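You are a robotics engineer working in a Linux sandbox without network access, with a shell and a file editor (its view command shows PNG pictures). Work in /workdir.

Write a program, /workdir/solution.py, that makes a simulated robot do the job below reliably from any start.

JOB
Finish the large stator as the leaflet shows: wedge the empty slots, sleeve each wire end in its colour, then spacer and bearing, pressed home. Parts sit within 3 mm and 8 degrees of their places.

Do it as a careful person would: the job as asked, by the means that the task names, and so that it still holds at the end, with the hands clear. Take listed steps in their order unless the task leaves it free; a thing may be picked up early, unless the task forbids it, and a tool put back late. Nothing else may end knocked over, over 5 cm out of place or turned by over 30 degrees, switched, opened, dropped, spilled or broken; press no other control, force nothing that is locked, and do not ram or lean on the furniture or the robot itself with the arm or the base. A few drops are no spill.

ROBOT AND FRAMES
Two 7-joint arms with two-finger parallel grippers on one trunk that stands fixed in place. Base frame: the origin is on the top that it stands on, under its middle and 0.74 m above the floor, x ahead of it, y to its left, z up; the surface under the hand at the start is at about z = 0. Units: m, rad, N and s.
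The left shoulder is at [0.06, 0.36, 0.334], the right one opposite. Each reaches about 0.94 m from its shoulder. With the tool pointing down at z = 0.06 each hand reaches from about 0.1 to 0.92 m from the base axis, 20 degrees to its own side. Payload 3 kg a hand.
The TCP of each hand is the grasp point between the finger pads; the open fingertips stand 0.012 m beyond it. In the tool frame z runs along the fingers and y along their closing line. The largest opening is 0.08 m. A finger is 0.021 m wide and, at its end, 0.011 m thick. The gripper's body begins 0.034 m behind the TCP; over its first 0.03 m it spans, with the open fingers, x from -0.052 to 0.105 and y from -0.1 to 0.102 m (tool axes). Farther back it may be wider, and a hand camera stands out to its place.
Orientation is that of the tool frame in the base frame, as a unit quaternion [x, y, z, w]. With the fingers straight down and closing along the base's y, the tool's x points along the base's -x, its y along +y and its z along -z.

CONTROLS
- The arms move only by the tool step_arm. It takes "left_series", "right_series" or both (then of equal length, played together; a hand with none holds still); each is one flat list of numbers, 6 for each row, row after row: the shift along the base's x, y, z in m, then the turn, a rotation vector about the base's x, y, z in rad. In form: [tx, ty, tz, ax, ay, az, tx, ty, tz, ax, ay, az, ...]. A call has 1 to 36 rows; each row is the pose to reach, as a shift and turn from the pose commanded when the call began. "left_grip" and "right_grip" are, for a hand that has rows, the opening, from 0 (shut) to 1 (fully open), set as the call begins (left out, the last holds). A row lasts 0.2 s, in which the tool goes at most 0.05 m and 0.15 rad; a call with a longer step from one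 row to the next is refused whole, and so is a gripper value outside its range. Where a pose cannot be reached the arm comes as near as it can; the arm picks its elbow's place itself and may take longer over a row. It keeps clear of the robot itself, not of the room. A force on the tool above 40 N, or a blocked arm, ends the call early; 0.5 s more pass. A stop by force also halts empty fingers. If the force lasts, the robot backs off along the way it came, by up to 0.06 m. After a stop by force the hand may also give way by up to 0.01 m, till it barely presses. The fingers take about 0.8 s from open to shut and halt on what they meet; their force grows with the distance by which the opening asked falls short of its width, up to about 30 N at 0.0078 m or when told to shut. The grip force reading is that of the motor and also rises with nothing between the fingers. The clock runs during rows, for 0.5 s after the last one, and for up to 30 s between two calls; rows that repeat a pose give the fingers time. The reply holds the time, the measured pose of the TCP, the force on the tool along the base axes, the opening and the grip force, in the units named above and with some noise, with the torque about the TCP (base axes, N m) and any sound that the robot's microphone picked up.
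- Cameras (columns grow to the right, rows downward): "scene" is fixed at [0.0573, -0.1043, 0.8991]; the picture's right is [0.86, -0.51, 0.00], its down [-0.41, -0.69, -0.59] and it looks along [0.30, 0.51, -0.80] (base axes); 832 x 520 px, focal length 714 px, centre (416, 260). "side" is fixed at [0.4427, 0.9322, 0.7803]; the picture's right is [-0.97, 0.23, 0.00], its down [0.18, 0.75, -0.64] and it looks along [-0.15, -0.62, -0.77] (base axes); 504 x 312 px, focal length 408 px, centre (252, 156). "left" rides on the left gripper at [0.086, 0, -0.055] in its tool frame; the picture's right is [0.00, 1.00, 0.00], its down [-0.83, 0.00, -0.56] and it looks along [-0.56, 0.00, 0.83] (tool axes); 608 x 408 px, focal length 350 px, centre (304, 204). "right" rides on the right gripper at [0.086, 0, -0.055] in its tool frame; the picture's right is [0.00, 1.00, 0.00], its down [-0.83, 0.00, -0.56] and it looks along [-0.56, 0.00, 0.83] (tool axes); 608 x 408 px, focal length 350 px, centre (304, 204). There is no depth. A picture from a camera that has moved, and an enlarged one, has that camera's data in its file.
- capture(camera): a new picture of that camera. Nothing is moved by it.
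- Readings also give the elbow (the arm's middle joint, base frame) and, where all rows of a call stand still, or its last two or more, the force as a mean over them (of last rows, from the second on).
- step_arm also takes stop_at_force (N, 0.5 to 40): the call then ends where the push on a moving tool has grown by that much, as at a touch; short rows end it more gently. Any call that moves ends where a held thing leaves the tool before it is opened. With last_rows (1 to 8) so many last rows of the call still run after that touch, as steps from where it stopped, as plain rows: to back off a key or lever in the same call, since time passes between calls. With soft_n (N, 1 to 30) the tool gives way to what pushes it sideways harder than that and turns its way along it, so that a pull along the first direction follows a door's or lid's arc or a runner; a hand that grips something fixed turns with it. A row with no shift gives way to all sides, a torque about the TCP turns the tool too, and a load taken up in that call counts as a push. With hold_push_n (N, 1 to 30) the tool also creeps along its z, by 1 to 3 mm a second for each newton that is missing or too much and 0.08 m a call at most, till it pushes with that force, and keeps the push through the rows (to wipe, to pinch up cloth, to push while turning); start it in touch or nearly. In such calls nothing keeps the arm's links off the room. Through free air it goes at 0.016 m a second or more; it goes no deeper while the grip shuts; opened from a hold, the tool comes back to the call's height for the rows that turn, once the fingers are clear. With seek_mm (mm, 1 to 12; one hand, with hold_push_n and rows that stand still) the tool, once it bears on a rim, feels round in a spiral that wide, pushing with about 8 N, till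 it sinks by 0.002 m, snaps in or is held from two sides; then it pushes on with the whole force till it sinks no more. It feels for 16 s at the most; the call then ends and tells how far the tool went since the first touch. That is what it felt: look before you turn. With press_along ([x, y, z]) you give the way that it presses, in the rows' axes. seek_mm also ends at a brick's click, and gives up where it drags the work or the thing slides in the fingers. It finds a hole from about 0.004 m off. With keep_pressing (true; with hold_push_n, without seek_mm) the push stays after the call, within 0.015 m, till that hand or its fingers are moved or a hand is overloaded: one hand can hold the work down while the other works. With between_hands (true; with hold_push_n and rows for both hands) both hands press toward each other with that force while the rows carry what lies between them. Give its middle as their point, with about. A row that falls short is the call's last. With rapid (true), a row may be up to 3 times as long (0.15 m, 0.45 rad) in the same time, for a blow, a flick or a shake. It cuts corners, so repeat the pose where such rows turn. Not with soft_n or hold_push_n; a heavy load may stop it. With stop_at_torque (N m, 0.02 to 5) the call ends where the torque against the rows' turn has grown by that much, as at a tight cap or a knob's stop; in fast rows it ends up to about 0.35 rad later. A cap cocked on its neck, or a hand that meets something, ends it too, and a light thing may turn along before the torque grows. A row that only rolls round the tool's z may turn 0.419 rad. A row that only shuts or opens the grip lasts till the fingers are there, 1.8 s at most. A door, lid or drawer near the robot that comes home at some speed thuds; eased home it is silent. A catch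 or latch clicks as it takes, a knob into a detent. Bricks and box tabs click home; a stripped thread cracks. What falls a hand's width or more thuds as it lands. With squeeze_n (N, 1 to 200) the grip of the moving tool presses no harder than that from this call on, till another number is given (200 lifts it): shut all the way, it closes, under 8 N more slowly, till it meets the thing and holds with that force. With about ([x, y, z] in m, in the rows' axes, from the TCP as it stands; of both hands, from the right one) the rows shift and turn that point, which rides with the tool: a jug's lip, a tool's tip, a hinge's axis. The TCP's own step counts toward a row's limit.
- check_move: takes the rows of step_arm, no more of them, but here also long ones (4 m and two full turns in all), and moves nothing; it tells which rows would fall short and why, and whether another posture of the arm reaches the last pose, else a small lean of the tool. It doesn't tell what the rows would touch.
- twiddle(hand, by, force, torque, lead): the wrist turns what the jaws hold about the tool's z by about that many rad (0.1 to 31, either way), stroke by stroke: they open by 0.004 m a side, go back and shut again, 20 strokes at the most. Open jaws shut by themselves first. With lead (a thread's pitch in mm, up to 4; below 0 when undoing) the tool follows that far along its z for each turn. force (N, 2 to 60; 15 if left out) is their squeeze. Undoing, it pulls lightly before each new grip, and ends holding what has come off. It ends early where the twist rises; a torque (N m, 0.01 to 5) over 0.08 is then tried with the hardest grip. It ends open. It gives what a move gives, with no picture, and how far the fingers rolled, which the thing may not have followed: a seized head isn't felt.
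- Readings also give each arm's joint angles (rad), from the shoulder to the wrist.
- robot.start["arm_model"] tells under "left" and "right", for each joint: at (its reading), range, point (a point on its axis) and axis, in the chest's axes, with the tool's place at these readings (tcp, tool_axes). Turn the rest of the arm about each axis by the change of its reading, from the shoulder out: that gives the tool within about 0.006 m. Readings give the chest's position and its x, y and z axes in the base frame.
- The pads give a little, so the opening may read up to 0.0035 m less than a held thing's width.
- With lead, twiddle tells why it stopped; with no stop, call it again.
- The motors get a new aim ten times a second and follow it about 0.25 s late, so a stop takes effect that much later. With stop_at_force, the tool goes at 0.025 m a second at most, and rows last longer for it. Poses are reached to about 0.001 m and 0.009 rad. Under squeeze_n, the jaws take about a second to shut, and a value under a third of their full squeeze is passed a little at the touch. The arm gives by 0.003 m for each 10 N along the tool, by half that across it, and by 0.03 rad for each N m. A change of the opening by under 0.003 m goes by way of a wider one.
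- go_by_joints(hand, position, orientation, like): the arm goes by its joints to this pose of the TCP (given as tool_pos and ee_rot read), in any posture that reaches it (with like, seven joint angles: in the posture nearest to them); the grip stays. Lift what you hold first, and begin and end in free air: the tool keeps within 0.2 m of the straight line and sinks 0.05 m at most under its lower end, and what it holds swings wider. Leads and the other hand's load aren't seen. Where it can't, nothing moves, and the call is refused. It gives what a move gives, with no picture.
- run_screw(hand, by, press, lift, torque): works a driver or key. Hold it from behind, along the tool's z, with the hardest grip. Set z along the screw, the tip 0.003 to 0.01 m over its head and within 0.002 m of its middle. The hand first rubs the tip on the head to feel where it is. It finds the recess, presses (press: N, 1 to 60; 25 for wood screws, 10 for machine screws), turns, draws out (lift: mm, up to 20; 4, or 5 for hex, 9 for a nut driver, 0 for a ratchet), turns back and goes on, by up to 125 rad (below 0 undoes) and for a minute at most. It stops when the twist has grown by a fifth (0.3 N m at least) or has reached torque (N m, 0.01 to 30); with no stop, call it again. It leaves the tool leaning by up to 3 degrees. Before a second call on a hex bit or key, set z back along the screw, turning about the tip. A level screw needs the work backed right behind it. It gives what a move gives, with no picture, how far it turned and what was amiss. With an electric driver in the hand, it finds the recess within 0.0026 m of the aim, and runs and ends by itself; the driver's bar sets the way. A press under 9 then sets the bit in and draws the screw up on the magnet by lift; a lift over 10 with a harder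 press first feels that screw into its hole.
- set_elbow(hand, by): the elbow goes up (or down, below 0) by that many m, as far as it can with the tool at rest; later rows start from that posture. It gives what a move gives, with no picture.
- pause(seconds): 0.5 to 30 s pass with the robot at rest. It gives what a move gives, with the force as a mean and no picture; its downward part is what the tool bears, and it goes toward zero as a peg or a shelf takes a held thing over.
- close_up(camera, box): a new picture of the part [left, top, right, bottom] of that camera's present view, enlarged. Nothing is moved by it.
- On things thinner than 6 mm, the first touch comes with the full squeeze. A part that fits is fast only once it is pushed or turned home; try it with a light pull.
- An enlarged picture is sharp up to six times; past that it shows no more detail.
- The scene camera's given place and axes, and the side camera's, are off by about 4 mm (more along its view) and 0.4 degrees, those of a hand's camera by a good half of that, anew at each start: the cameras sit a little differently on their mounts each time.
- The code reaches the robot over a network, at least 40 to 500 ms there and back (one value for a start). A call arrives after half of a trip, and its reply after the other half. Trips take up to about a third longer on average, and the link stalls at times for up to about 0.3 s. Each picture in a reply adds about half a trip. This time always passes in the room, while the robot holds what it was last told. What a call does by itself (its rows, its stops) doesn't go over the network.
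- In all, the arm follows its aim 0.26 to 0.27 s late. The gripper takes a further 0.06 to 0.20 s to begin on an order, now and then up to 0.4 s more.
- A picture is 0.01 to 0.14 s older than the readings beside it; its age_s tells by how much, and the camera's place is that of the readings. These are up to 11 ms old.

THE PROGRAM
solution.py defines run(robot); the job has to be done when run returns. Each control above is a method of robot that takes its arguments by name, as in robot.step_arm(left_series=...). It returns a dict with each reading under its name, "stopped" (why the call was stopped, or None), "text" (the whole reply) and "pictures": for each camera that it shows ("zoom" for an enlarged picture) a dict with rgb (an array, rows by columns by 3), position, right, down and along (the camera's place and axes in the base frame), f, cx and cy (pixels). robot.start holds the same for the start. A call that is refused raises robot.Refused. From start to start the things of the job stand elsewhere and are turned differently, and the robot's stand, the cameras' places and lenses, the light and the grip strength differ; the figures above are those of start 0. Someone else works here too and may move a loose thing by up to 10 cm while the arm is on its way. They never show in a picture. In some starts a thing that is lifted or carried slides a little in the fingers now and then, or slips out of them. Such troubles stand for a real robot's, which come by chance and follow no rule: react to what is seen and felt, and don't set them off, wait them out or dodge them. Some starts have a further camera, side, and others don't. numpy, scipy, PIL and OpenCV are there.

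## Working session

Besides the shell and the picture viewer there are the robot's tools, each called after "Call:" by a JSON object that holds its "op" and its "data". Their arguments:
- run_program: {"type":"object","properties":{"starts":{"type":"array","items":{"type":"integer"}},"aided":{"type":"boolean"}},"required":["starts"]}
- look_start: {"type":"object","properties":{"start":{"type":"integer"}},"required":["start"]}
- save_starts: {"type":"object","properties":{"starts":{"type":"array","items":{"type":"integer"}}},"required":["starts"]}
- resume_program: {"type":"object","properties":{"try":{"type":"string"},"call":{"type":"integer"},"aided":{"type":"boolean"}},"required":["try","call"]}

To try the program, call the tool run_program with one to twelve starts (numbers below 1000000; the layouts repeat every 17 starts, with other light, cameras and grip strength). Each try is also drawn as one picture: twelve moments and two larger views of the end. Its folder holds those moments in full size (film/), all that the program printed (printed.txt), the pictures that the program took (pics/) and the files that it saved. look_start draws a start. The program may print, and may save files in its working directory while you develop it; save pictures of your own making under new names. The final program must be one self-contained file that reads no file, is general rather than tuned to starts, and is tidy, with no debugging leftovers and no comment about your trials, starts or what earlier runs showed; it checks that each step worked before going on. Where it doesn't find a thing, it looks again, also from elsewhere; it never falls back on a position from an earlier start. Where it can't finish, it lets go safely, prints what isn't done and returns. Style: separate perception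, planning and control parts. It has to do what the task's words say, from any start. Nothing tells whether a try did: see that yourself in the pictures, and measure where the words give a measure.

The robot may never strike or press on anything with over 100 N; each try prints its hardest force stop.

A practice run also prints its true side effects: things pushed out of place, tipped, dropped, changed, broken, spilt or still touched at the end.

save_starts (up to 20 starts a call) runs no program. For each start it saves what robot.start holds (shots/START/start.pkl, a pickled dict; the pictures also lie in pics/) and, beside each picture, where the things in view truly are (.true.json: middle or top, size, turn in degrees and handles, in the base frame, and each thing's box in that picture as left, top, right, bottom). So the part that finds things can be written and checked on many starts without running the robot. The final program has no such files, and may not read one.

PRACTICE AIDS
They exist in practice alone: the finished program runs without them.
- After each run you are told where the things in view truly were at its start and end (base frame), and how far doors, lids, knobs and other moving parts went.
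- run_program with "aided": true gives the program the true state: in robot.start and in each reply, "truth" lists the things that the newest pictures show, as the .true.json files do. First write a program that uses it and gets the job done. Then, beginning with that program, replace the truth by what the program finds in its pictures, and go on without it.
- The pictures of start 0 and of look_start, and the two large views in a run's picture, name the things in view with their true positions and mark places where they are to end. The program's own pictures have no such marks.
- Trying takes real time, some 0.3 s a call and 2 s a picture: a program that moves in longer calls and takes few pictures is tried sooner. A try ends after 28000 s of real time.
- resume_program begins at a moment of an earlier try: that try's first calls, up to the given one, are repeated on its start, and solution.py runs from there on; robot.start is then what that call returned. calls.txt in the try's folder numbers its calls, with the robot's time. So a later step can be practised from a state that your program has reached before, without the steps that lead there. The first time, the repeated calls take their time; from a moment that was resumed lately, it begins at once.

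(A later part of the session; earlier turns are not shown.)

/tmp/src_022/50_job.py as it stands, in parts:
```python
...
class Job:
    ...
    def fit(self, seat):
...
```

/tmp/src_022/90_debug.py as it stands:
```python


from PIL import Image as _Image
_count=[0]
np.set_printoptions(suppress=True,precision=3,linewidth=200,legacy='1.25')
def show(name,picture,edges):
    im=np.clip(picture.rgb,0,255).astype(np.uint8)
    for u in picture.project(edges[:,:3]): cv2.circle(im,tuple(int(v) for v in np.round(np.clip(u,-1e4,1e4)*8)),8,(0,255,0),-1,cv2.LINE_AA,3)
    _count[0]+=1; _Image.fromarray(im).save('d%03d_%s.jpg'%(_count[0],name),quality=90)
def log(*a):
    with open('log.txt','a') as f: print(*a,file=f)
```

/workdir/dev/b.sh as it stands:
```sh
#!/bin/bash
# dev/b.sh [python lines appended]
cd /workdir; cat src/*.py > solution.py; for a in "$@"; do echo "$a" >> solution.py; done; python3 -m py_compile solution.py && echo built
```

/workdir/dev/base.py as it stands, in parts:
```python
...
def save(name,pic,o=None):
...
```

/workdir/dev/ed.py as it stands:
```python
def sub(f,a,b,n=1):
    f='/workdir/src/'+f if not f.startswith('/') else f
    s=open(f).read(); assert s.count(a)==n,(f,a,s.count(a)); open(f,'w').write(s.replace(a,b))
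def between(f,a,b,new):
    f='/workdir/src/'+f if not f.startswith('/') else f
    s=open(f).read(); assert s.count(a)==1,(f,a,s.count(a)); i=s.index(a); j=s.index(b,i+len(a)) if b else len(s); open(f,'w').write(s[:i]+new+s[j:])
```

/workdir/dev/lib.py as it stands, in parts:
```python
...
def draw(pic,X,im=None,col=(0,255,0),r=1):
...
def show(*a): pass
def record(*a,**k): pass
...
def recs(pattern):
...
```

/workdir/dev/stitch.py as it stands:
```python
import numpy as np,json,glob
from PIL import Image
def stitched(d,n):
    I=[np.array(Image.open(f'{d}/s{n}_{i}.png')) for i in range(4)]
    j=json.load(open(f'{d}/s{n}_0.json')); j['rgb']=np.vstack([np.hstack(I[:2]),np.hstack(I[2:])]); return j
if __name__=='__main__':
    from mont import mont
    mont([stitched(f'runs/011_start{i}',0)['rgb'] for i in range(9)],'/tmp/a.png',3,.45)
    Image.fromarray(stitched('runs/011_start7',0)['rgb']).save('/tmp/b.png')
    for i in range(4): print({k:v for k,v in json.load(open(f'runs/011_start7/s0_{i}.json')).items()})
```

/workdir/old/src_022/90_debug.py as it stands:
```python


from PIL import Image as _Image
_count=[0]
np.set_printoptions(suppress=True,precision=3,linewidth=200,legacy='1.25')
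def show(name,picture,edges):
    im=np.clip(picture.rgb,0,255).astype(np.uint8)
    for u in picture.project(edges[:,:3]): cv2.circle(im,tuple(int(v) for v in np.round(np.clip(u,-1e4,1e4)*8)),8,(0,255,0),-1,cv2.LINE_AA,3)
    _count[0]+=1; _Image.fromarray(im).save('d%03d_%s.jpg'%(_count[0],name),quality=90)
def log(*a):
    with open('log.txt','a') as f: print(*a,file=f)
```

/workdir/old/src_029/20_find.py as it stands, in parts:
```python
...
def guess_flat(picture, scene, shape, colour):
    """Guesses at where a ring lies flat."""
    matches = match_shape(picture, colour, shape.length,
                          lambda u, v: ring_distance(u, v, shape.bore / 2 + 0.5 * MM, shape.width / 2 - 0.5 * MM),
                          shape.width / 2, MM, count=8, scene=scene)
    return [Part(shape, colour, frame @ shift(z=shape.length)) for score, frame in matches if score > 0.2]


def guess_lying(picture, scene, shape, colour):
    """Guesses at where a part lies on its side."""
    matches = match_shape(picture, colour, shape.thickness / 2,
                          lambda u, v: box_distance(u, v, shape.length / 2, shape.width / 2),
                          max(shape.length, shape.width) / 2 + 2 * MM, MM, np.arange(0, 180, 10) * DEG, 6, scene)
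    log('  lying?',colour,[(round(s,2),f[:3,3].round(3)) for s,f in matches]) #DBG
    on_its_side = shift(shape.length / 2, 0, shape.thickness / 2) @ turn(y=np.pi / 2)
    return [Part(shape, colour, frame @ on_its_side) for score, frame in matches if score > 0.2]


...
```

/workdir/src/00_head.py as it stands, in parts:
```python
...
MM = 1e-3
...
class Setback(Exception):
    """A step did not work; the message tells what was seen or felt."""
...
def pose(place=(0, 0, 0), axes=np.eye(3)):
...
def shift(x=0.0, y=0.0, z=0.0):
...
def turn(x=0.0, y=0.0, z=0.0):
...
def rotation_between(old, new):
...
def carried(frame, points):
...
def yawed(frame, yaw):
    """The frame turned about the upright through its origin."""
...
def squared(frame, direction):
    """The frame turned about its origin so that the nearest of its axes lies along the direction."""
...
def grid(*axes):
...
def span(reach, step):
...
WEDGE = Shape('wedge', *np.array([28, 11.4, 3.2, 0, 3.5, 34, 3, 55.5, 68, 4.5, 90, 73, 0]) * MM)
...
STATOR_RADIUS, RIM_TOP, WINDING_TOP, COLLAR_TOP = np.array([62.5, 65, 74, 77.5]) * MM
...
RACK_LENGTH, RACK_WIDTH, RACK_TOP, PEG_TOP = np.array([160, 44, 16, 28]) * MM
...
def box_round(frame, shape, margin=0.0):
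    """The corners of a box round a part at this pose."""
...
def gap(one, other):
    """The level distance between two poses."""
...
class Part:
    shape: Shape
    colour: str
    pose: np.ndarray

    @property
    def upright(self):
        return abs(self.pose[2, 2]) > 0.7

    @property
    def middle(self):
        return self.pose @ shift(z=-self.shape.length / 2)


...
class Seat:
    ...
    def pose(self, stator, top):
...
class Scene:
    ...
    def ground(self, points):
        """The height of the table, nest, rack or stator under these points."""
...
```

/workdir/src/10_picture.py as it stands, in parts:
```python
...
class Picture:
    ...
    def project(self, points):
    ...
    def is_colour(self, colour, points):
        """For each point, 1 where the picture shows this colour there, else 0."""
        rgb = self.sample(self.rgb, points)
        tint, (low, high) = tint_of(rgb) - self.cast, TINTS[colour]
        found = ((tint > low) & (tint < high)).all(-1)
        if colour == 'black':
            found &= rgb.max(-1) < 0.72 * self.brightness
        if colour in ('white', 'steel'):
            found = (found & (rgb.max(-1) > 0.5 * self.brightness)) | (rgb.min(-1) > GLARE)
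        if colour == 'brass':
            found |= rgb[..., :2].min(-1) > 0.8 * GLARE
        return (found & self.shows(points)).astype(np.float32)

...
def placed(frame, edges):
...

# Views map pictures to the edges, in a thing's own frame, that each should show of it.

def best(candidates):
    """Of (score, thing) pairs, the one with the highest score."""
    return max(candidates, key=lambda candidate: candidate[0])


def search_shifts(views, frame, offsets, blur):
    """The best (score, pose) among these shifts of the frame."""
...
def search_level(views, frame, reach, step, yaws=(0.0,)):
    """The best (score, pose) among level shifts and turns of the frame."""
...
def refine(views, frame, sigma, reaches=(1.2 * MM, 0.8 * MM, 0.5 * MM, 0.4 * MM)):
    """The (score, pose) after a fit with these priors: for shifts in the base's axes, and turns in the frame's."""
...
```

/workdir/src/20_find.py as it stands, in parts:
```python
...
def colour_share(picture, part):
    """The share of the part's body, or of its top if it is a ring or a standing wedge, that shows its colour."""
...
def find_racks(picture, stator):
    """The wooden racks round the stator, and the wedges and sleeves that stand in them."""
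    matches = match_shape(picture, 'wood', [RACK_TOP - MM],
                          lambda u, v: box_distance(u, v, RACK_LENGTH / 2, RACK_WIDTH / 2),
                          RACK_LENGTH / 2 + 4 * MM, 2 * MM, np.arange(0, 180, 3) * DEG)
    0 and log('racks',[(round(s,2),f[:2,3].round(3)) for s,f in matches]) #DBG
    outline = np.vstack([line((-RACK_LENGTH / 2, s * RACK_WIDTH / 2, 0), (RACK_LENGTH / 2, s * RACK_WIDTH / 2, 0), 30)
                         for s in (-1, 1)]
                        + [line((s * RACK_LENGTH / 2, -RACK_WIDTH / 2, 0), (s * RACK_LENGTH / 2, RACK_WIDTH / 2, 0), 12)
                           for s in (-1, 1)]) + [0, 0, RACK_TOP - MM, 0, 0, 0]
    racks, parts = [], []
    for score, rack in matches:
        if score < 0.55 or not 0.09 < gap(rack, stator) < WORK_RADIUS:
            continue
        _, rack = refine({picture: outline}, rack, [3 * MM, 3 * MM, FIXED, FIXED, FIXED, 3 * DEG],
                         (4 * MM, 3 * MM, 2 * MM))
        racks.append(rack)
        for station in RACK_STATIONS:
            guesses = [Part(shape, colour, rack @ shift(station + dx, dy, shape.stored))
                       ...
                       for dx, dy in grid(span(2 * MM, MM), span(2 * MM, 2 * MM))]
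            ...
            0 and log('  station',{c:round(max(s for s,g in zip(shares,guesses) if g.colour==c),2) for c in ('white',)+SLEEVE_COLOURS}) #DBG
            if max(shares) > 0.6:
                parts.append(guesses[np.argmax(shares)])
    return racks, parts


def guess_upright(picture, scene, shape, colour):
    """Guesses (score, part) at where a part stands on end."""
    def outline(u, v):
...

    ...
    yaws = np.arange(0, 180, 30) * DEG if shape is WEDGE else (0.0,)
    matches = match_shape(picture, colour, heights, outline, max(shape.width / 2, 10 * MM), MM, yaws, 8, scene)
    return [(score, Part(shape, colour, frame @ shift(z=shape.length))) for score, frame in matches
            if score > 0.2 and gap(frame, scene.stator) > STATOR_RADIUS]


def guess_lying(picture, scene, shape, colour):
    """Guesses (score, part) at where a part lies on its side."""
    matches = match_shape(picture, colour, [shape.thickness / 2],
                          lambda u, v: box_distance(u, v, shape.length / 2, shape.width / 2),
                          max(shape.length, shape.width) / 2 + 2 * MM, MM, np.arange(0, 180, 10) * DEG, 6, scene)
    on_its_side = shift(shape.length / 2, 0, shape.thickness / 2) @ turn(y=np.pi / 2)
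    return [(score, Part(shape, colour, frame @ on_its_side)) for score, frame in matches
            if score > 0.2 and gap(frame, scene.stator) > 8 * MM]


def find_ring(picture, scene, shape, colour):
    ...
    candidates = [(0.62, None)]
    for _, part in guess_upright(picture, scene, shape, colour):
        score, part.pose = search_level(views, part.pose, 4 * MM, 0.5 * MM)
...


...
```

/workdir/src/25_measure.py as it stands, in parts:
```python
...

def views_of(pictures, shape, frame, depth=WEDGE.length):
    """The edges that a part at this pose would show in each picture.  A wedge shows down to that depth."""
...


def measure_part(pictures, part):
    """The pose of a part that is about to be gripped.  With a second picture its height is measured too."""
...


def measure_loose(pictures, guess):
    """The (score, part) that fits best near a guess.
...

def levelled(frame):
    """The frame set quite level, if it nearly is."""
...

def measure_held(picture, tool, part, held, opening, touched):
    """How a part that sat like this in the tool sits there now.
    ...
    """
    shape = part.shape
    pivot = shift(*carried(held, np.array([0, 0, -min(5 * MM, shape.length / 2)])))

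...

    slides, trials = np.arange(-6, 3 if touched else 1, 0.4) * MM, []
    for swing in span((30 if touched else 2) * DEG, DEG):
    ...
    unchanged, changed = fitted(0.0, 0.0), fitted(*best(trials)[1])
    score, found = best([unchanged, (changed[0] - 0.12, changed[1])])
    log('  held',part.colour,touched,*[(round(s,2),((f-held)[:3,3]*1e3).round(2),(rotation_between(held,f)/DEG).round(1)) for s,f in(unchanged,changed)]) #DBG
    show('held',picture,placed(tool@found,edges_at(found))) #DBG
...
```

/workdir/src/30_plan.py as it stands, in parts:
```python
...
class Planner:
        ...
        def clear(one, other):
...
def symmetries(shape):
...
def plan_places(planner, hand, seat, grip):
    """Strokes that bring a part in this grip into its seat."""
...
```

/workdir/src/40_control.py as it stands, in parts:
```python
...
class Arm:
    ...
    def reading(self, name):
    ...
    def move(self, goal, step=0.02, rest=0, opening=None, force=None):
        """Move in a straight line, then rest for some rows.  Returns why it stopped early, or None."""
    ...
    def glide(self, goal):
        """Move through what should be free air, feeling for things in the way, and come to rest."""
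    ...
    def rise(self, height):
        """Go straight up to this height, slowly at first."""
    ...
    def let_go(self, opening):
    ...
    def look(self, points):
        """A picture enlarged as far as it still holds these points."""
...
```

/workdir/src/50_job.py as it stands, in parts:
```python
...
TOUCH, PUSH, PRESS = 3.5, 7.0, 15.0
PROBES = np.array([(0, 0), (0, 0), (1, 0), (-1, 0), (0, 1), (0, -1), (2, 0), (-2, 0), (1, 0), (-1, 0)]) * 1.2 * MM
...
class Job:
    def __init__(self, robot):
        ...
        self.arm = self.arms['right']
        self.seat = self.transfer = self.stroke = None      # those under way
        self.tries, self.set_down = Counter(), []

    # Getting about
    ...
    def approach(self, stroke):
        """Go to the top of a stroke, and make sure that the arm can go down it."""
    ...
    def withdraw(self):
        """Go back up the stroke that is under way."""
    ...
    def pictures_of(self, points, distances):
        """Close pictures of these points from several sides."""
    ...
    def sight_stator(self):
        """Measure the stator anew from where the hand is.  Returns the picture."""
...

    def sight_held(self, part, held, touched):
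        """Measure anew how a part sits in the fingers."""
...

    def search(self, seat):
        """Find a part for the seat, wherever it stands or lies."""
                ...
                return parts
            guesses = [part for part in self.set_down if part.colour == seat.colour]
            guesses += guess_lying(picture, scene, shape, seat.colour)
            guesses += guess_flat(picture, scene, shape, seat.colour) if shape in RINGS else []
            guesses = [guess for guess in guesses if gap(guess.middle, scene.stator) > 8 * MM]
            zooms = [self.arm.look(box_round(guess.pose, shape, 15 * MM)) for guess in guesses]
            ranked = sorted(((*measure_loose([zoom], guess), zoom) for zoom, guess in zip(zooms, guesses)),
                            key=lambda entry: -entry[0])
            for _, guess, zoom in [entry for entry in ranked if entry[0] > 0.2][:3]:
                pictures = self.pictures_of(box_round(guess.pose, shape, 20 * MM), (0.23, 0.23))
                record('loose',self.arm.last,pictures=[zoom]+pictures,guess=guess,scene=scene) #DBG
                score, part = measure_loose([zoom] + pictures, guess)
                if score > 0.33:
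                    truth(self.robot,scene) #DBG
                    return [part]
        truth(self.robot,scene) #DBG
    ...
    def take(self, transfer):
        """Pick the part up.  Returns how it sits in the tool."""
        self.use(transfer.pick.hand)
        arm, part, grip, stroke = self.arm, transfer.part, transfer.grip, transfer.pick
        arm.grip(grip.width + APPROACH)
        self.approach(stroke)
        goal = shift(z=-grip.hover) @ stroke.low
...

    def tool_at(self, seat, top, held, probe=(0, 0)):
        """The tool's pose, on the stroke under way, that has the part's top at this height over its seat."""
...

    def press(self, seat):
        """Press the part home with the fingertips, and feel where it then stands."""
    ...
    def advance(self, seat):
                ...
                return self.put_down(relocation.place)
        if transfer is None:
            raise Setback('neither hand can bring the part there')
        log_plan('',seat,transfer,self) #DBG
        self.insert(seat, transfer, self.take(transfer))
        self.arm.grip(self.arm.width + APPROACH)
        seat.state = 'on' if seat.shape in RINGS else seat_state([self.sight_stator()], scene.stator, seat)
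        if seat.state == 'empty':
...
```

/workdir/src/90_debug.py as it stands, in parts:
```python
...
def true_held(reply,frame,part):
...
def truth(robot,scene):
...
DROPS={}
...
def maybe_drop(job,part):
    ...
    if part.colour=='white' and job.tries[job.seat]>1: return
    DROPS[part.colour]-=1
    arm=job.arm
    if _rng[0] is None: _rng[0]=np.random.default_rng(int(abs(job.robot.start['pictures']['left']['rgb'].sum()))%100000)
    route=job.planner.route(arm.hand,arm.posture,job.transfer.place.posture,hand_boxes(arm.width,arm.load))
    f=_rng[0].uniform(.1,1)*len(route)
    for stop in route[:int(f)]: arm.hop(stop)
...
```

View /tmp/a.png

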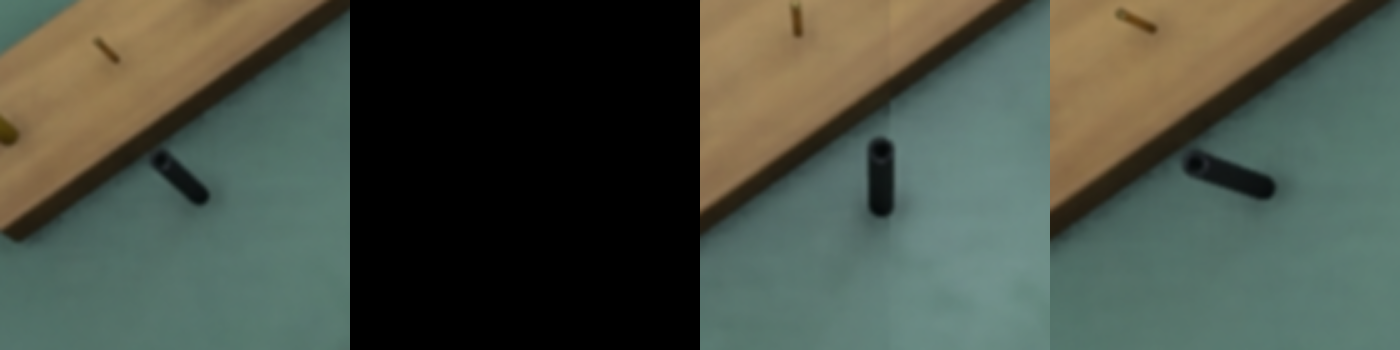

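```bash
cd /workdir; cat > /tmp/e3.py <<'EOF'
exec(open('/workdir/dev/ed.py').read())
sub('10_picture.py',"            found &= rgb.max(-1) < 0.72 * self.brightness\n","""            level = rgb.max(-1) / self.brightness
            found = (found & (level < 0.72)) | ((level < 0.3) & (np.abs(tint) < 0.4).all(-1))
""")
sub('20_find.py',"MM, yaws, 8, scene)","MM, yaws, 16, scene)")
sub('20_find.py',"np.arange(0, 180, 10) * DEG, 6, scene)","np.arange(0, 180, 10) * DEG, 16, scene)")
sub('20_find.py','''    """Guesses (score, part) at where a part stands on end."""''','''    """Guesses at where a part stands on end."""''')
sub('20_find.py','''    """Guesses (score, part) at where a part lies on its side."""''','''    """Guesses at where a part lies on its side."""''')
sub('20_find.py',"return [(score, Part(shape, colour, frame @ shift(z=shape.length))) for","return [Part(shape, colour, frame @ shift(z=shape.length)) for")
sub('20_find.py',"return [(score, Part(shape, colour, frame @ on_its_side)) for","return [Part(shape, colour, frame @ on_its_side) for")
sub('20_find.py',"    for _, part in guess_upright(","    for part in guess_upright(")
sub('20_find.py','''            if max(shares) > 0.6:
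                parts.append(guesses[np.argmax(shares)])
''','''            part = guesses[np.argmax(shares)]
            views = views_of([picture], part.shape, part.pose, WEDGE.stored - RACK_TOP)
            if max(shares) > 0.6 and search_level(views, part.pose, 2 * MM, 0.5 * MM)[0] > 0.42:
                parts.append(part)
''')
s=open('/workdir/src/25_measure.py').read(); i=s.index('def views_of('); j=s.index('def measure_part(')
v=s[i:j]; open('/workdir/src/25_measure.py','w').write(s[:i]+s[j:])
sub('10_picture.py','def best(candidates):',v+'def best(candidates):')
sub('10_picture.py',"should show of it.\n\ndef views","should show of it.\n\ndef views")
EOF
python3 /tmp/e3.py; cat > dev/t_guess.py <<'EOF'
exec(open('/workdir/dev/lib.py').read())
log=lambda *a:None
import itertools
for name,r in itertools.islice(recs(sys.argv[1]),int(sys.argv[2]),None,int(sys.argv[3])):
    seat,scene,p=r['seat'],r['scene'],r['picture']
    T=[t for t in r['truth'] if (seat.shape.name in t['name'] and 'rack' not in t['name'] and (seat.shape is not SLEEVE or seat.colour in t['name'])) and np.hypot(*(np.array(t['centre'][:2])-scene.stator[:2,3]))>.058]
    t0=time.time()
    G=guess_lying(p,scene,seat.shape,seat.colour)+guess_upright(p,scene,seat.shape,seat.colour); t1=time.time()
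    G=sorted((measure_loose([p],g) for g in G),key=lambda g:-g[0])
    def d(g): return min([np.linalg.norm(g.middle[:2,3]-t['centre'][:2])*1e3 for t in T],default=999)
    print(name,seat.colour,[(t['centre'],t.get('tilt')) for t in T],len(G),' '.join('%s%.2f%s'%('U' if g.upright else 'L',s,'*%.0f'%d(g) if d(g)<15 else '') for s,g in G[:6]),'%.1fs %.1fs'%(t1-t0,time.time()-t1),flush=True)
EOF
export OMP_NUM_THREADS=1; python3 dev/t_guess.py '02[89]*/r*_search' 0 4 > /tmp/p1.txt & python3 dev/t_guess.py '02[89]*/r*_search' 22 4 > /tmp/p2.txt;  python3 dev/t_guess.py '02[89]*/r*_search' 23 4 >> /tmp/p2.txt; wait; cat /tmp/p1.txt /tmp/p2.txt | cut -c1-200
```

```text
028_start3/r032_search white [([0.311, 0.369, 0.014], 0)] 23 L0.57 L0.55 L0.51 L0.50 L0.49 L0.48 6.6s 2.8s
028_start3/r102_search white [([0.311, 0.369, 0.014], 0)] 24 L0.56 L0.55 L0.55 L0.52 L0.51 L0.50 5.2s 3.0s
029_start17/r052_search white [([0.311, 0.62, 0.002], 90)] 21 L0.89*2 U0.58 L0.53 L0.51 L0.48 L0.48 5.5s 2.5s
029_start17/r124_search white [([0.311, 0.62, 0.002], 90)] 21 L0.89*3 U0.56 L0.54 L0.53 U0.52 L0.50 5.9s 2.5s
029_start17/r199_search white [([0.33, 0.298, 0.008], 90)] 22 L0.92*1 U0.57 L0.56 L0.55 U0.53 L0.49 5.7s 2.6s
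029_start17/r267_search white [([0.33, 0.298, 0.008], 90)] 22 L0.92*1 U0.72 L0.57 U0.50 L0.50 L0.49 5.1s 2.1s
029_start17/r342_search black [([0.423, 0.262, 0.016], 0)] 31 U0.75*1 L0.47*1 L0.43 L0.38 L0.38 L0.31 5.1s 2.0s
029_start24/r098_search white [([0.354, -0.126, 0.002], 90)] 23 L0.94*0 L0.60 L0.59 L0.51 L0.50 L0.50 4.9s 3.0s
029_start24/r164_search white [([0.354, -0.126, 0.002], 90)] 23 L0.95*1 L0.63 L0.59 L0.57 L0.56 L0.54 5.9s 2.0s
029_start24/r221_search black [([0.201, 0.051, 0.016], 0)] 24 U0.80*1 L0.36*9 L0.33 L0.32 L0.28 L0.24 4.4s 1.7s
029_start24/r267_search black [([0.201, 0.051, 0.016], 0)] 25 U0.79*1 L0.37*10 U0.31 L0.28 L0.26 L0.24 3.9s 1.4s
029_start24/r305_search black [([0.201, 0.051, 0.016], 0)] 24 U0.80*0 L0.35*9 L0.31 L0.30 L0.30 L0.24 4.7s 1.1s
029_start24/r380_search red [([0.31, -0.03, 0.003], 90)] 6 L0.65*1 U0.50*6 U0.23*13 L0.07 L0.05*8 L0.00 3.4s 0.3s
029_start17/r316_search black [([0.423, 0.262, 0.016], 0)] 25 U0.66*1 L0.41 L0.34 L0.31 U0.30 L0.29 6.0s 1.1s
029_start24/r065_search white [([0.354, -0.126, 0.002], 90)] 24 L0.94*1 L0.61 L0.60 L0.55 L0.53 L0.51 5.7s 3.3s
029_start24/r131_search white [([0.354, -0.126, 0.002], 90)] 24 L0.95*2 L0.60 L0.60 L0.53 L0.52 U0.50 5.6s 2.5s
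029_start24/r204_search black [([0.201, 0.051, 0.016], 0)] 22 L0.29 L0.23 L0.23 L0.14 L0.11 L0.10 6.1s 1.7s
029_start24/r250_search black [([0.201, 0.051, 0.016], 0)] 20 L0.34 L0.29 L0.26 U0.18 L0.15 L0.13 5.5s 1.7s
029_start24/r291_search black [([0.201, 0.051, 0.016], 0)] 20 L0.22 L0.18 L0.15 L0.13 L0.11 L0.11 4.8s 1.4s
029_start24/r345_search red [([0.285, 0.067, 0.003], 90)] 5 L0.73*1 L0.11 L0.08*11 L0.00 L0.00 5.5s 0.5s
029_start17/r332_search black [([0.423, 0.262, 0.016], 0)] 27 U0.65*0 L0.38 L0.34 L0.32 L0.28*13 U0.28 5.0s 1.4s
029_start24/r082_search white [([0.354, -0.126, 0.002], 90)] 23 L0.95*2 L0.62 L0.59 L0.52 L0.51 L0.49 5.2s 2.6s
029_start24/r147_search white [([0.354, -0.126, 0.002], 90)] 23 L0.95*1 L0.61 L0.61 L0.53 L0.51 L0.50 5.6s 2.1s
029_start24/r211_search black [([0.201, 0.051, 0.016], 0)] 23 U0.81*1 L0.28 U0.26 L0.25*10 L0.24 L0.24 5.0s 1.4s
029_start24/r257_search black [([0.201, 0.051, 0.016], 0)] 23 U0.79*1 U0.33 L0.31 L0.26 U0.25 U0.25 4.7s 1.6s
029_start24/r298_search black [([0.201, 0.051, 0.016], 0)] 24 U0.81*1 U0.29 U0.29 L0.26 L0.24 L0.23 3.7s 1.1s
029_start24/r363_search red [([0.31, -0.03, 0.003], 90)] 6 L0.62*1 U0.42*14 L0.20*8 L0.11 L0.01*13 L0.00 3.4s 0.4s
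```

```bash
cd /workdir; cat > /tmp/e4.py <<'EOF'
exec(open('/workdir/dev/ed.py').read())
between('25_measure.py','def measure_part(','def levelled','''def along_sight(picture, point, aside, reach, step):
    """Shifts of a point: level ones, and up and down the picture's line of sight."""
    sight = point - picture.camera[:3, 3]
    offsets = grid(span(aside, step), span(aside, step), span(reach, step))
    return offsets + offsets[:, 2:] * [sight[0] / sight[2], sight[1] / sight[2], 0]


def measure_part(pictures, part):
    """The pose of a part that is about to be gripped.  With a second picture its height is measured too."""
    shape, frame, first = part.shape, part.pose, len(pictures) == 1
    depth = WEDGE.stored - RACK_TOP if part.upright else WEDGE.length
    views = views_of(pictures, shape, frame, depth)
    if first:
        _, frame = search_level(views, frame, 7 * MM, 0.35 * MM, span(6 * DEG, 3 * DEG) if shape is WEDGE or not part.upright else (0.0,))
    else:
        _, frame = search_shifts(views, frame, along_sight(pictures[0], frame[:3, 3], 0.5 * MM, 4 * MM, 0.5 * MM), 0.3 * MM)
    if part.upright:
        turns = [FIXED] * 3 if shape in RINGS else [DEG, DEG, 2 * DEG if shape is WEDGE else FIXED]
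    else:
        turns = [2 * DEG, FIXED, FIXED]
    score, frame = refine(views_of(pictures, shape, frame, depth), frame, [MM, MM, 0.05 * MM if first else MM] + turns)
    share = colour_share(pictures[0], Part(shape, part.colour, frame))
    log('  part',part.colour,round(score,2),round(share,2),((frame-part.pose)[:3,3]*1e3).round(2),(rotation_between(part.pose,frame)/DEG).round(2)) #DBG
    show('part',pictures[-1],placed(frame,views_of(pictures,shape,frame,depth)[pictures[-1]])) #DBG
    if score * (1 + share) / 2 < 0.35:
        raise Setback('the part is not where it was seen')
    return frame


def measure_loose(pictures, guess):
    """The (score, part) that fits best near a guess.

    It may be turned, or lie end for end.  With several pictures, it may also lean, or lie nearer or
    farther along the first picture's line of sight.
    """
    shape, middle, give = guess.shape, guess.middle, FIXED if len(pictures) == 1 else 1
    if len(pictures) == 1:
        offsets, leans = grid(span(7 * MM, MM), span(7 * MM, MM), [0.0]), [0.0]
    else:
        offsets, leans = along_sight(pictures[0], middle[:3, 3], 3 * MM, 18 * MM, MM), span(36 * DEG, 12 * DEG)
    yaws = span(90 * DEG, 30 * DEG) if guess.upright and shape is not WEDGE else span(15 * DEG, 5 * DEG)

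    def fitted(flip):
        trials = [yawed(middle, yaw) @ turn(y=lean + flip) @ shift(z=shape.length / 2) for yaw in yaws for lean in leans]
        _, frame = best(search_shifts(views_of(pictures, shape, trial), trial, offsets, 0.4 * MM) for trial in trials)
        turns = np.where(np.abs(frame[2, :3]) > 0.7, 4 * DEG, 6 * DEG * give) * [1, 1, 1 if shape is WEDGE else FIXED]
        return refine(views_of(pictures, shape, frame), frame, [2 * MM, 2 * MM, 2 * MM * give, *turns],
                      np.array([1.5, 1.2, 0.8, 0.6, 0.4]) * MM)

    fits = [fitted(flip) for flip in (0, np.pi)[:1 + (shape is WEDGE)]]
    score, frame = best(fits)
    part = Part(shape, guess.colour, frame)
    share = np.mean([colour_share(picture, part) for picture in pictures])
    if give==1: log('  loose',len(pictures),guess.colour,[round(s,2) for s,_ in fits],round(share,2),part.middle[:3,3].round(4),'axis',frame[:3,2].round(2),'y',frame[:3,1].round(2)) #DBG
    if give==1: [show('loose',p,placed(frame,e)) for p,e in list(views_of(pictures,shape,frame).items())[1:]] #DBG
    part.pose = levelled(part.middle) @ shift(z=shape.length / 2)
    return score * share, part


''')
sub('25_measure.py',"np.arange(-6, 3 if touched else 1, 0.4)","np.arange(-6, 1, 0.4)")
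sub('25_measure.py',"(changed[0] - 0.12, changed[1])","(min(changed[0] - 0.12, changed[0] / 1.3), changed[1])")
between('50_job.py',"            guesses = [part for part in self.set_down","        truth(self.robot,scene) #DBG\n        self.tries",'''            guesses = [part for part in self.set_down if part.colour == seat.colour]
            guesses += guess_lying(picture, scene, shape, seat.colour) + guess_upright(picture, scene, shape, seat.colour)
            fits = sorted((measure_loose([picture], guess) for guess in guesses), key=lambda fit: -fit[0])
            log('  guesses',[(round(s,2),'UL'[not g.upright],g.middle[:2,3].round(3)) for s,g in fits[:4]]) #DBG
            for guess in [guess for score, guess in fits[:2] if score > 0.35]:
                pictures = self.pictures_of(box_round(guess.pose, shape, 20 * MM), (0.23, 0.23))
                record('loose',self.arm.last,pictures=[picture]+pictures,guess=guess,scene=scene) #DBG
                score, part = measure_loose([picture] + pictures, guess)
                if score > 0.45 and part.middle[2, 3] > scene.ground(part.middle[:3, 3]) - 5 * MM:
                    truth(self.robot,scene) #DBG
                    return [part]
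''')
between('50_job.py',"        arm.grip(grip.width + APPROACH)\n        self.approach(stroke)","    def tool_at(",'''        arm.grip(grip.opening)
        self.approach(stroke)
        goal = shift(z=-grip.hover) @ stroke.low
        planned = part.pose = goal @ grip.held
        arm.glide(shift(z=SHORT_STROKE) @ stroke.low)
        pictures = [arm.look(box_round(part.pose, part.shape, 10 * MM))]
        part.pose = measure_part(pictures, part)
        goal = pose(part.pose[:3, 3]) @ turn(z=rotation_between(planned, part.pose)[2]) @ pose(-planned[:3, 3]) @ goal
        arm.glide(shift(z=(12 if grip.hover else 22) * MM) @ goal)
        stopped = ( #DBG
        arm.move(shift(z=-2 * grip.hover) @ goal, 0.7 * MM if grip.hover else 3 * MM, rest=2, force=TOUCH if grip.hover else 5.0)
        ) #DBG
        log('  pick err',((arm.pose-goal)[:3,3]*1e3).round(2),bool(stopped),arm.reading('contact_force')) #DBG
        if arm.pose[2, 3] > goal[2, 3] + 3 * MM + grip.hover:
            raise Setback('the fingers met something')
        pictures.append(arm.look(box_round(part.pose, part.shape, 6 * MM)))
        part.pose = measure_part(pictures, part)
        arm.grip(0)
        log('  width',arm.width,arm.reading('contact_force')) #DBG
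        if not max(grip.width - 3.5 * MM, 0.8 * MM) < arm.width < grip.opening - 6 * MM:
            arm.grip(grip.opening)
            raise Setback('the grip missed')
        seen = np.linalg.inv(arm.pose) @ part.middle
        seen[1, 3] = 0      # the pads centre the part and square it
        self.held = squared(seen, np.array([0, 1, 0])) @ shift(z=part.shape.length / 2)
        log('  held0',((self.held-grip.held)[:3,3]*1e3).round(2),(rotation_between(grip.held,self.held)/DEG).round(1)) #DBG
        self.scene.parts.remove(part)
        self.transfer, arm.load, arm.gripped = transfer, box_round(self.held, part.shape, 4 * MM), arm.width
        self.withdraw()
        maybe_drop(self,part) #DBG

    def put_down(self, stroke):
        """Lower the held part till it touches, and let it go."""
        arm, part, grip = self.arm, self.transfer.part, self.transfer.grip
        self.approach(stroke)
        arm.glide(shift(z=15 * MM) @ stroke.low)
        arm.move(shift(z=-10 * MM) @ stroke.low, MM, force=TOUCH)
        log('  put err',((arm.pose-stroke.low)[:3,3]*1e3).round(2)) #DBG
        part.pose = arm.pose @ self.held
        part.pose = levelled(part.middle) @ shift(z=part.shape.length / 2)
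        part.pose[2, 3] += self.scene.ground(part.middle[:3, 3]) - box_round(part.pose, part.shape)[:, 2].min()
        self.scene.parts.append(part)
        self.set_down.append(replace(part))
        arm.let_go(grip.opening)
        self.withdraw()

''')
sub('50_job.py','''"""Pick the part up.  Returns how it sits in the tool."""''','''"""Pick the part up."""''')
between('50_job.py',"    def sight_held(","    def search(",'''    def sight_held(self, touched):
        """Measure anew how the part sits in the fingers."""
        arm, shape = self.arm, self.transfer.part.shape
        picture = arm.look(box_round(arm.pose @ self.held, shape, 10 * MM))
        record('held',arm.last,picture=picture,tool=arm.pose,part=self.transfer.part,held=self.held,opening=arm.width,touched=touched) #DBG
        self.held = measure_held(picture, arm.pose, shape, self.held, arm.width, touched)
        log('    pose-aim',((arm.pose-arm.aim)[:3,3]*1e3).round(2),'stator',(self.scene.stator[:3,3]*1e3).round(1)) #DBG
        true_held(arm.last,arm.pose@self.held,self.transfer.part) #DBG

''')
sub('25_measure.py',"def measure_held(picture, tool, part, held,","def measure_held(picture, tool, shape, held,")
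sub('25_measure.py','''    shape = part.shape
    pivot =''','''    pivot =''')
sub('25_measure.py',"log('  held',part.colour,touched","log('  held',shape.name,touched")
between('50_job.py',"    def tool_at(","    def press(",'''    def tool_at(self, seat, top, probe=(0, 0)):
        """The tool's pose, on the stroke under way, that has the held part's top at this height over its seat."""
        heading = symmetries(seat.shape)[self.stroke.index]
        return seat.pose(self.scene.stator, top) @ heading @ shift(*probe) @ np.linalg.inv(self.held)

    def feel_in(self, seat, probe):
        """Lower the held part into its seat, this far off the aim.  Returns whether the seat has caught it."""
        arm, shape = self.arm, seat.shape
        over = shape.entry + shape.length

        def lower(top, step, force):
            return arm.move(self.tool_at(seat, top, probe), step, rest=1, force=force)

        def foot():
            entry = seat.pose(self.scene.stator, shape.entry)
            return carried(np.linalg.inv(entry) @ arm.pose @ self.held, np.array([0, 0, -shape.length]))

        stopped = lower(over + 3 * MM, 3 * MM, TOUCH) or lower(over - 4 * MM, 0.7 * MM, TOUCH)
        log('  entry',probe*1e3,(foot()*1e3).round(2),bool(stopped),arm.reading('contact_force')) #DBG
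        if stopped and (shape in RINGS or foot()[2] > -1.5 * MM):
            return foot()[2] < -shape.caught
        if shape is SLEEVE:      # it might swing aside and pass the wire
            lower(over - 10 * MM, 1.5 * MM, PUSH)
            self.sight_held(touched=True)
            log('  aside',(foot()*1e3).round(2)) #DBG
            if np.linalg.norm(foot()[:2]) > 3 * MM or foot()[2] > -shape.caught:
                return False
        lower(shape.release, 1.5 * MM if shape is SLEEVE else 0.7 * MM, PUSH)
        log('  down',(foot()*1e3).round(2),bool(arm.reply['stopped']),arm.reading('contact_force')) #DBG
        return foot()[2] < -shape.caught

    def insert(self, seat):
        """Bring the held part into its seat, and let it go there."""
        arm, grip, over = self.arm, self.transfer.grip, seat.shape.entry + seat.shape.length
        self.approach(self.transfer.place)
        touched = False
        for probe in PROBES:
            tool = self.tool_at(seat, over + 15 * MM)
            too_low = RIM_TOP + 70 * MM - (tool @ arm.camera)[2, 3]      # for the camera to see the stator
            arm.glide(shift(z=max(min(too_low, self.stroke.high[2, 3] - tool[2, 3]), 0)) @ tool)
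            self.sight_stator()
            self.sight_held(touched)
            if np.linalg.norm(rotation_between(grip.held, self.held)) > 7 * DEG:      # the hand must come another way
                self.withdraw()
                grip, touched = replace(grip, held=self.held), False
                places = plan_places(self.planner, arm.hand, seat, grip)
                if not places:
                    raise Setback('the part has swung too far in the fingers')
                self.approach(places[0])
            elif self.feel_in(seat, probe):
                arm.let_go(grip.width + LETTING_GO)
                return self.withdraw()
            else:
                touched = True
                arm.rise(self.tool_at(seat, over + 8 * MM)[2, 3])
        raise Setback('the part does not go in')

''')
sub('50_job.py',"        self.insert(seat, transfer, self.take(transfer))\n","        self.take(transfer)\n        self.insert(seat)\n")
sub('50_job.py',"        self.seat = self.transfer = self.stroke = None      # those under way\n","        self.seat = self.transfer = self.stroke = None      # those under way\n        self.held = None      # the pose, in the tool frame, of the part in the fingers\n")
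sub('50_job.py',"        if transfer is None:\n            raise Setback('neither","        if transfer is None:\n            self.tries[seat] += 2\n            raise Setback('neither")
EOF
python3 /tmp/e4.py; cat > dev/t_loose.py <<'EOF'
exec(open('/workdir/dev/lib.py').read())
log=lambda *a:None
import itertools
for name,r in itertools.islice(recs(sys.argv[1]),int(sys.argv[2]),None,int(sys.argv[3])):
    g,scene=r['guess'],r['scene']; t0=time.time()
    s,p=measure_loose(r['pictures'],g)
    T=[t for t in r['truth'] if g.shape.name in t['name'] and 'rack' not in t['name'] and np.linalg.norm(p.middle[:2,3]-t['centre'][:2])<.012]
    print(name,g.colour,'%.2f'%s,(p.middle[:3,3]*1e3).round(1),'ground %.0f'%(1e3*scene.ground(p.middle[:3,3])),'up %.2f'%p.pose[2,2],[(t['centre'],t['tilt']) for t in T],'%.1fs'%(time.time()-t0),flush=True)
EOF
export OMP_NUM_THREADS=1; python3 dev/t_loose.py '02[89]*/r*_loose' 0 5 > /tmp/p1.txt & python3 dev/t_guess.py '028*/r*_search' 0 4;  python3 dev/t_loose.py '02[89]*/r*_loose' 2 7 > /tmp/p2.txt; wait; cat /tmp/p1.txt /tmp/p2.txt | cut -c1-200
```

```text
028_start3/r032_search white [([0.311, 0.369, 0.014], 0)] 23 L0.57 L0.55 L0.51 L0.50 L0.49 L0.48 4.1s 1.5s
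028_start3/r102_search white [([0.311, 0.369, 0.014], 0)] 24 L0.56 L0.55 L0.55 L0.52 L0.51 L0.50 3.9s 1.6s
028_start3/r038_loose white 0.46 [365.1 111.3  65. ] ground 74 up -0.00 [([0.365, 0.119, 0.059], 0)] 3.5s
028_start3/r125_loose white 0.48 [365.4 111.   65.8] ground 74 up 0.18 [([0.365, 0.118, 0.059], 0)] 3.5s
029_start17/r095_loose white 0.91 [310.2 620.7   1.9] ground 0 up 0.00 [([0.311, 0.62, 0.002], 90)] 3.5s
029_start17/r189_loose white 0.82 [328.9 298.8   7.3] ground 7 up 0.01 [([0.33, 0.298, 0.008], 90)] 3.4s
029_start17/r274_loose white 0.79 [330.1 298.8   8.2] ground 7 up 0.00 [([0.33, 0.298, 0.008], 90)] 3.4s
029_start17/r338_loose black 0.21 [358.4 487.3  -0.2] ground 0 up -0.00 [] 2.5s
029_start24/r121_loose white 0.79 [ 353.  -125.     4.1] ground 0 up -0.08 [([0.354, -0.126, 0.002], 90)] 3.5s
029_start24/r197_loose black 0.22 [303.7 184.6  76.3] ground 74 up -0.16 [] 2.8s
029_start24/r246_loose black 0.20 [304.8 185.6  84.5] ground 74 up 0.00 [] 2.8s
029_start24/r311_loose black 0.19 [301.7 187.5  61.7] ground 74 up 0.37 [] 2.8s
028_start3/r073_loose white 0.43 [345.6 162.2  65.4] ground 74 up -0.00 [] 3.4s
029_start17/r077_loose white 0.91 [310.4 620.4   1.9] ground 0 up 0.00 [([0.311, 0.62, 0.002], 90)] 3.4s
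029_start17/r206_loose white 0.83 [329.7 298.8   7.5] ground 7 up -0.00 [([0.33, 0.298, 0.008], 90)] 3.5s
029_start17/r325_loose black 0.16 [424.4 250.8   8.1] ground 0 up -0.61 [([0.423, 0.262, 0.016], 0)] 3.0s
029_start24/r121_loose white 0.79 [ 353.  -125.     4.1] ground 0 up -0.08 [([0.354, -0.126, 0.002], 90)] 3.6s
029_start24/r217_loose black 0.19 [371.1 164.2 -12.8] ground 74 up -0.66 [] 2.6s
029_start24/r287_loose black 0.12 [312.6 146.6  66.6] ground 74 up 0.20 [] 3.0s
```

```bash
cd /workdir; cat > /tmp/v.py <<'EOF'
exec(open('/workdir/dev/lib.py').read())
log=lambda *a:None
name,r=next(recs('028_start3/r032_search'))
p=r['picture']; scene=r['scene']; u=p.project(np.array([.311,.369,.014])).astype(int)
G=[g for g in guess_upright(p,scene,WEDGE,'white') if np.linalg.norm(g.pose[:2,3]-[.311,.369])<.02]
print([t for t in r['truth'] if 'wedge' in t['name']][:5])
im=np.clip(p.rgb,0,255).astype(np.uint8)
for g in G:
    s,q=measure_loose([p],g); print(g.pose,s,q.pose,colour_share(p,q))
    im2=draw(p,placed(q.pose,views_of([p],WEDGE,q.pose)[p]),r=.3)
c=np.hstack([i[u[1]-30:u[1]+30,u[0]-30:u[0]+30] for i in(im,im2)])
Image.fromarray(cv2.resize(c,None,fx=6,fy=6,interpolation=cv2.INTER_CUBIC)).save('/tmp/a.png')
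EOF
python3 /tmp/v.py | cut -c1-600
```

```text
[{'name': 'slot wedge', 'centre': [0.311, 0.369, 0.014], 'size': [0.003, 0.011, 0.028], 'yaw': 175.0, 'tilt': 0, 'foot_top_z': [0.0, 0.028]}, {'name': 'slot wedge', 'centre': [0.31, 0.176, 0.059], 'size': [0.003, 0.011, 0.028], 'yaw': 90.0, 'tilt': 0, 'foot_top_z': [0.045, 0.073]}, {'name': 'slot wedge', 'centre': [0.254, 0.12, 0.059], 'size': [0.003, 0.011, 0.028], 'yaw': 1.0, 'tilt': 0, 'foot_top_z': [0.045, 0.073]}, {'name': 'slot wedge', 'centre': [0.365, 0.119, 0.059], 'size': [0.003, 0.011, 0.028], 'yaw': 0.0, 'tilt': 0, 'foot_top_z': [0.045, 0.073]}]
[[1.    0.    0.    0.309]
 [0.    1.    0.    0.37 ]
 [0.    0.    1.    0.028]
 [0.    0.    0.    1.   ]] 0.0 [[-0.962  0.273  0.     0.313]
 [ 0.273  0.962  0.     0.366]
 [ 0.    -0.    -1.     0.   ]
 [ 0.     0.     0.     1.   ]] 0.0
```

View /tmp/a.png

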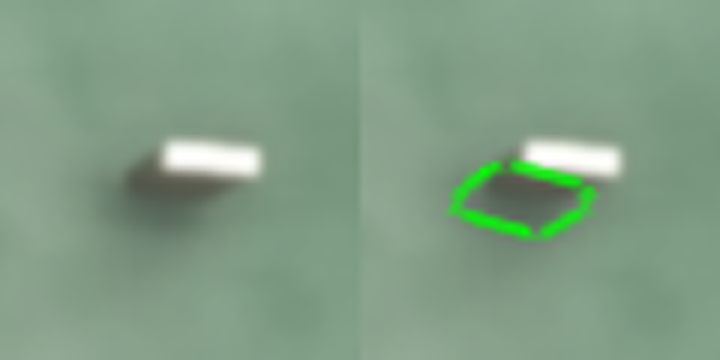

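```bash
cd /workdir; cat > /tmp/e5.py <<'EOF'
exec(open('/workdir/dev/ed.py').read())
sub('00_head.py','''    @property
    def middle(self):''','''    @property
    def plain(self):
        """How far down a wedge is plain to see: the foot of one that stands is in the rack or in the shade."""
        return WEDGE.stored - RACK_TOP if self.upright else WEDGE.length

    @property
    def middle(self):''')
sub('25_measure.py','''    shape, frame, first = part.shape, part.pose, len(pictures) == 1
    depth = WEDGE.stored - RACK_TOP if part.upright else WEDGE.length
''','''    shape, frame, depth, first = part.shape, part.pose, part.plain, len(pictures) == 1
''')
sub('20_find.py',"part.pose, WEDGE.stored - RACK_TOP)","part.pose, part.plain)")
sub('25_measure.py',"best(search_shifts(views_of(pictures, shape, trial), trial, offsets, 0.4 * MM) for trial in trials)","best(search_shifts(views_at(trial), trial, offsets, 0.4 * MM) for trial in trials)")
sub('25_measure.py','''        return refine(views_of(pictures, shape, frame), frame, [2 * MM, 2 * MM, 2 * MM * give, *turns],
                      np.array([1.5, 1.2, 0.8, 0.6, 0.4]) * MM)''','''        return refine(views_at(frame), frame, [2 * MM, 2 * MM, 2 * MM * give, *turns], np.array([1.5, 1.2, 0.8, 0.6, 0.4]) * MM)''')
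sub('25_measure.py','''    def fitted(flip):
        trials''','''    def views_at(frame):
        return views_of(pictures, shape, frame, guess.plain)

    def fitted(flip):
        trials''')
sub('25_measure.py',"[:1 + (shape is WEDGE)]]","[:1 + (shape is WEDGE and not guess.upright)]]")
sub('50_job.py',"key=lambda fit: -fit[0])\n","\n                          key=lambda fit: 0.2 * (gap(fit[1].middle, scene.stator) < STATOR_RADIUS) - fit[0])      # it has look-alikes\n")
sub('50_job.py',"for guess in guesses), \n","for guess in guesses),\n")
EOF
python3 /tmp/e5.py; export OMP_NUM_THREADS=1; python3 dev/t_guess.py '028*/r*_search' 0 3 & python3 dev/t_guess.py '029*/r*_search' 0 7; wait
```

```text
028_start3/r032_search white [([0.311, 0.369, 0.014], 0)] 23 U0.62*1 U0.57 L0.57 U0.55 L0.55 L0.51 5.1s 1.6s
029_start17/r033_search white [([0.414, 0.456, 0.002], 90)] 22 L0.93*1 L0.57 L0.50 L0.49 L0.49 L0.45 4.9s 1.6s
029_start17/r165_search white [([0.33, 0.298, 0.008], 90)] 21 L0.91*2 L0.53 L0.48 L0.47 L0.46 U0.41 5.0s 1.4s
028_start3/r084_search white [([0.311, 0.369, 0.014], 0)] 24 U0.62*1 L0.60 L0.60 U0.56 L0.55 U0.54 5.0s 2.3s
029_start17/r284_search white [([0.33, 0.298, 0.008], 90)] 21 L0.91*2 L0.54 L0.52 L0.48 L0.47 L0.46 5.5s 1.6s
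028_start3/r137_search white [([0.311, 0.369, 0.014], 0)] 23 L0.63 U0.63*0 L0.58 L0.56 U0.56 L0.53 5.6s 1.8s
029_start24/r098_search white [([0.354, -0.126, 0.002], 90)] 23 L0.94*0 L0.60 L0.59 L0.51 L0.50 L0.50 4.6s 1.4s
029_start24/r211_search black [([0.201, 0.051, 0.016], 0)] 23 U0.82*1 L0.28 L0.25*10 L0.24 L0.24 U0.23 3.9s 1.5s
029_start24/r291_search black [([0.201, 0.051, 0.016], 0)] 20 L0.22 L0.18 L0.15 L0.13 L0.11 U0.11 4.7s 1.0s
```

```bash
cd /workdir; cat >> src/90_debug.py <<'EOF'

HIDE=set()
def only_seats(keep):
    """keep: wedge angles in degrees and colours"""
    global find_seats,find_racks
    fs,fr,ins=find_seats,find_racks,Job.insert
    find_seats=lambda p,s:[x for x in fs(p,s) if (round(x.angle/DEG) if x.shape is WEDGE else x.colour) in keep]
    def racks(p,s):
        r,parts=fr(p,s); return r,[x for x in parts if x.colour not in HIDE]
    find_racks=racks
    def insert(self,seat): ins(self,seat); HIDE.clear()
    Job.insert=insert
EOF
python3 - <<'EOF'
exec(open('/workdir/dev/ed.py').read())
sub('90_debug.py',"    DROPS[part.colour]-=1\n","    DROPS[part.colour]-=1; HIDE.add(part.colour)\n")
sub('90_debug.py',"_rng[0].uniform(.1,1)*len(route)","_rng[0].uniform(.05,.8)*len(route)")
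EOF
dev/b.sh "DROPS.update(white=2,black=1,red=1)" "only_seats({0,270,'black','red'})" "MOST_SETBACKS=9"
```

```text
built
```

Call:
{"op": "run_program", "data": {"starts": [17], "aided": true}}

```text
start 17: the program ran to its end; ended at 948 s after 343 calls; force stops 0; side effects: none; picture: runs/032_start17/film.png
truly, at the start (base frame, m): red sleeve middle [0.407, 0.211, 0.03], turned -78.0 degrees; yellow sleeve middle [0.424, 0.133, 0.03], turned -78.0 degrees; blue sleeve middle [0.398, 0.25, 0.03], turned -78.0 degrees; black sleeve middle [0.415, 0.172, 0.03], turned -78.0 degrees; slot wedge middle [0.414, 0.618, 0.02], turned -110.0 degrees; slot wedge middle [0.4, 0.581, 0.02], turned -110.0 degrees; slot wedge middle [0.386, 0.543, 0.02], turned -110.0 degrees; slot wedge middle [0.373, 0.506, 0.02], turned -110.0 degrees; brass spacer middle [0.215, 0.593, 0.006], turned 100.0 degrees; shielded bearing middle [0.463, 0.315, 0.005], turned -26.0 degrees; large stator middle [0.36, 0.37, 0.061], turned -90.0 degrees; wedge rack middle [0.393, 0.562, 0.008], turned -110.0 degrees; stator leaflet middle [0.641, 0.367, 0.133], turned -89.0 degrees; upper motor cover middle [0.415, -0.055, 0.021], turned -70.0 degrees; ceiling fan motor leaflet middle [0.637, -0.28, 0.133], turned -90.0 degrees; sleeve rack middle [0.411, 0.191, 0.014], turned -78.0 degrees
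truly, at the end (base frame, m): red sleeve middle [0.407, 0.211, 0.03], turned -78.0 degrees; yellow sleeve middle [0.424, 0.133, 0.03], turned -78.0 degrees; blue sleeve middle [0.398, 0.25, 0.03], turned -78.0 degrees; black sleeve middle [0.415, 0.172, 0.03], turned -78.0 degrees; slot wedge middle [0.413, 0.618, 0.02], turned -110.0 degrees; slot wedge middle [0.399, 0.579, 0.02], turned -110.0 degrees; slot wedge middle [0.417, 0.493, 0.002], turned 165.0 degrees; slot wedge middle [0.372, 0.505, 0.02], turned -110.0 degrees; brass spacer middle [0.215, 0.593, 0.006], turned 100.0 degrees; shielded bearing middle [0.463, 0.315, 0.005], turned -26.0 degrees; yellow screwdriver middle [0.505, -0.332, 0.083], turned -90.0 degrees; folded blue shorts middle [0.33, 0.883, 0.024], turned -89.0 degrees; folded grey shorts middle [0.324, 0.874, 0.008], turned -91.0 degrees; cover screw middle [0.505, -0.295, 0.041], turned -90.0 degrees
wedge at 0 degrees: forced
wedge at 0 degrees: neither hand can bring the part there
wedge at 0 degrees: neither hand can bring the part there
wedge at 0 degrees: neither hand can bring the part there
wedge at 270 degrees: the fingers met something
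wedge at 270 degrees: the grip missed
wedge at 270 degrees: neither hand can bring the part there
wedge at 270 degrees: the fingers met something
wedge at 270 degrees: the grip missed
Not done: wedge at 0 degrees, wedge at 270 degrees, black sleeve, red sleeve
```

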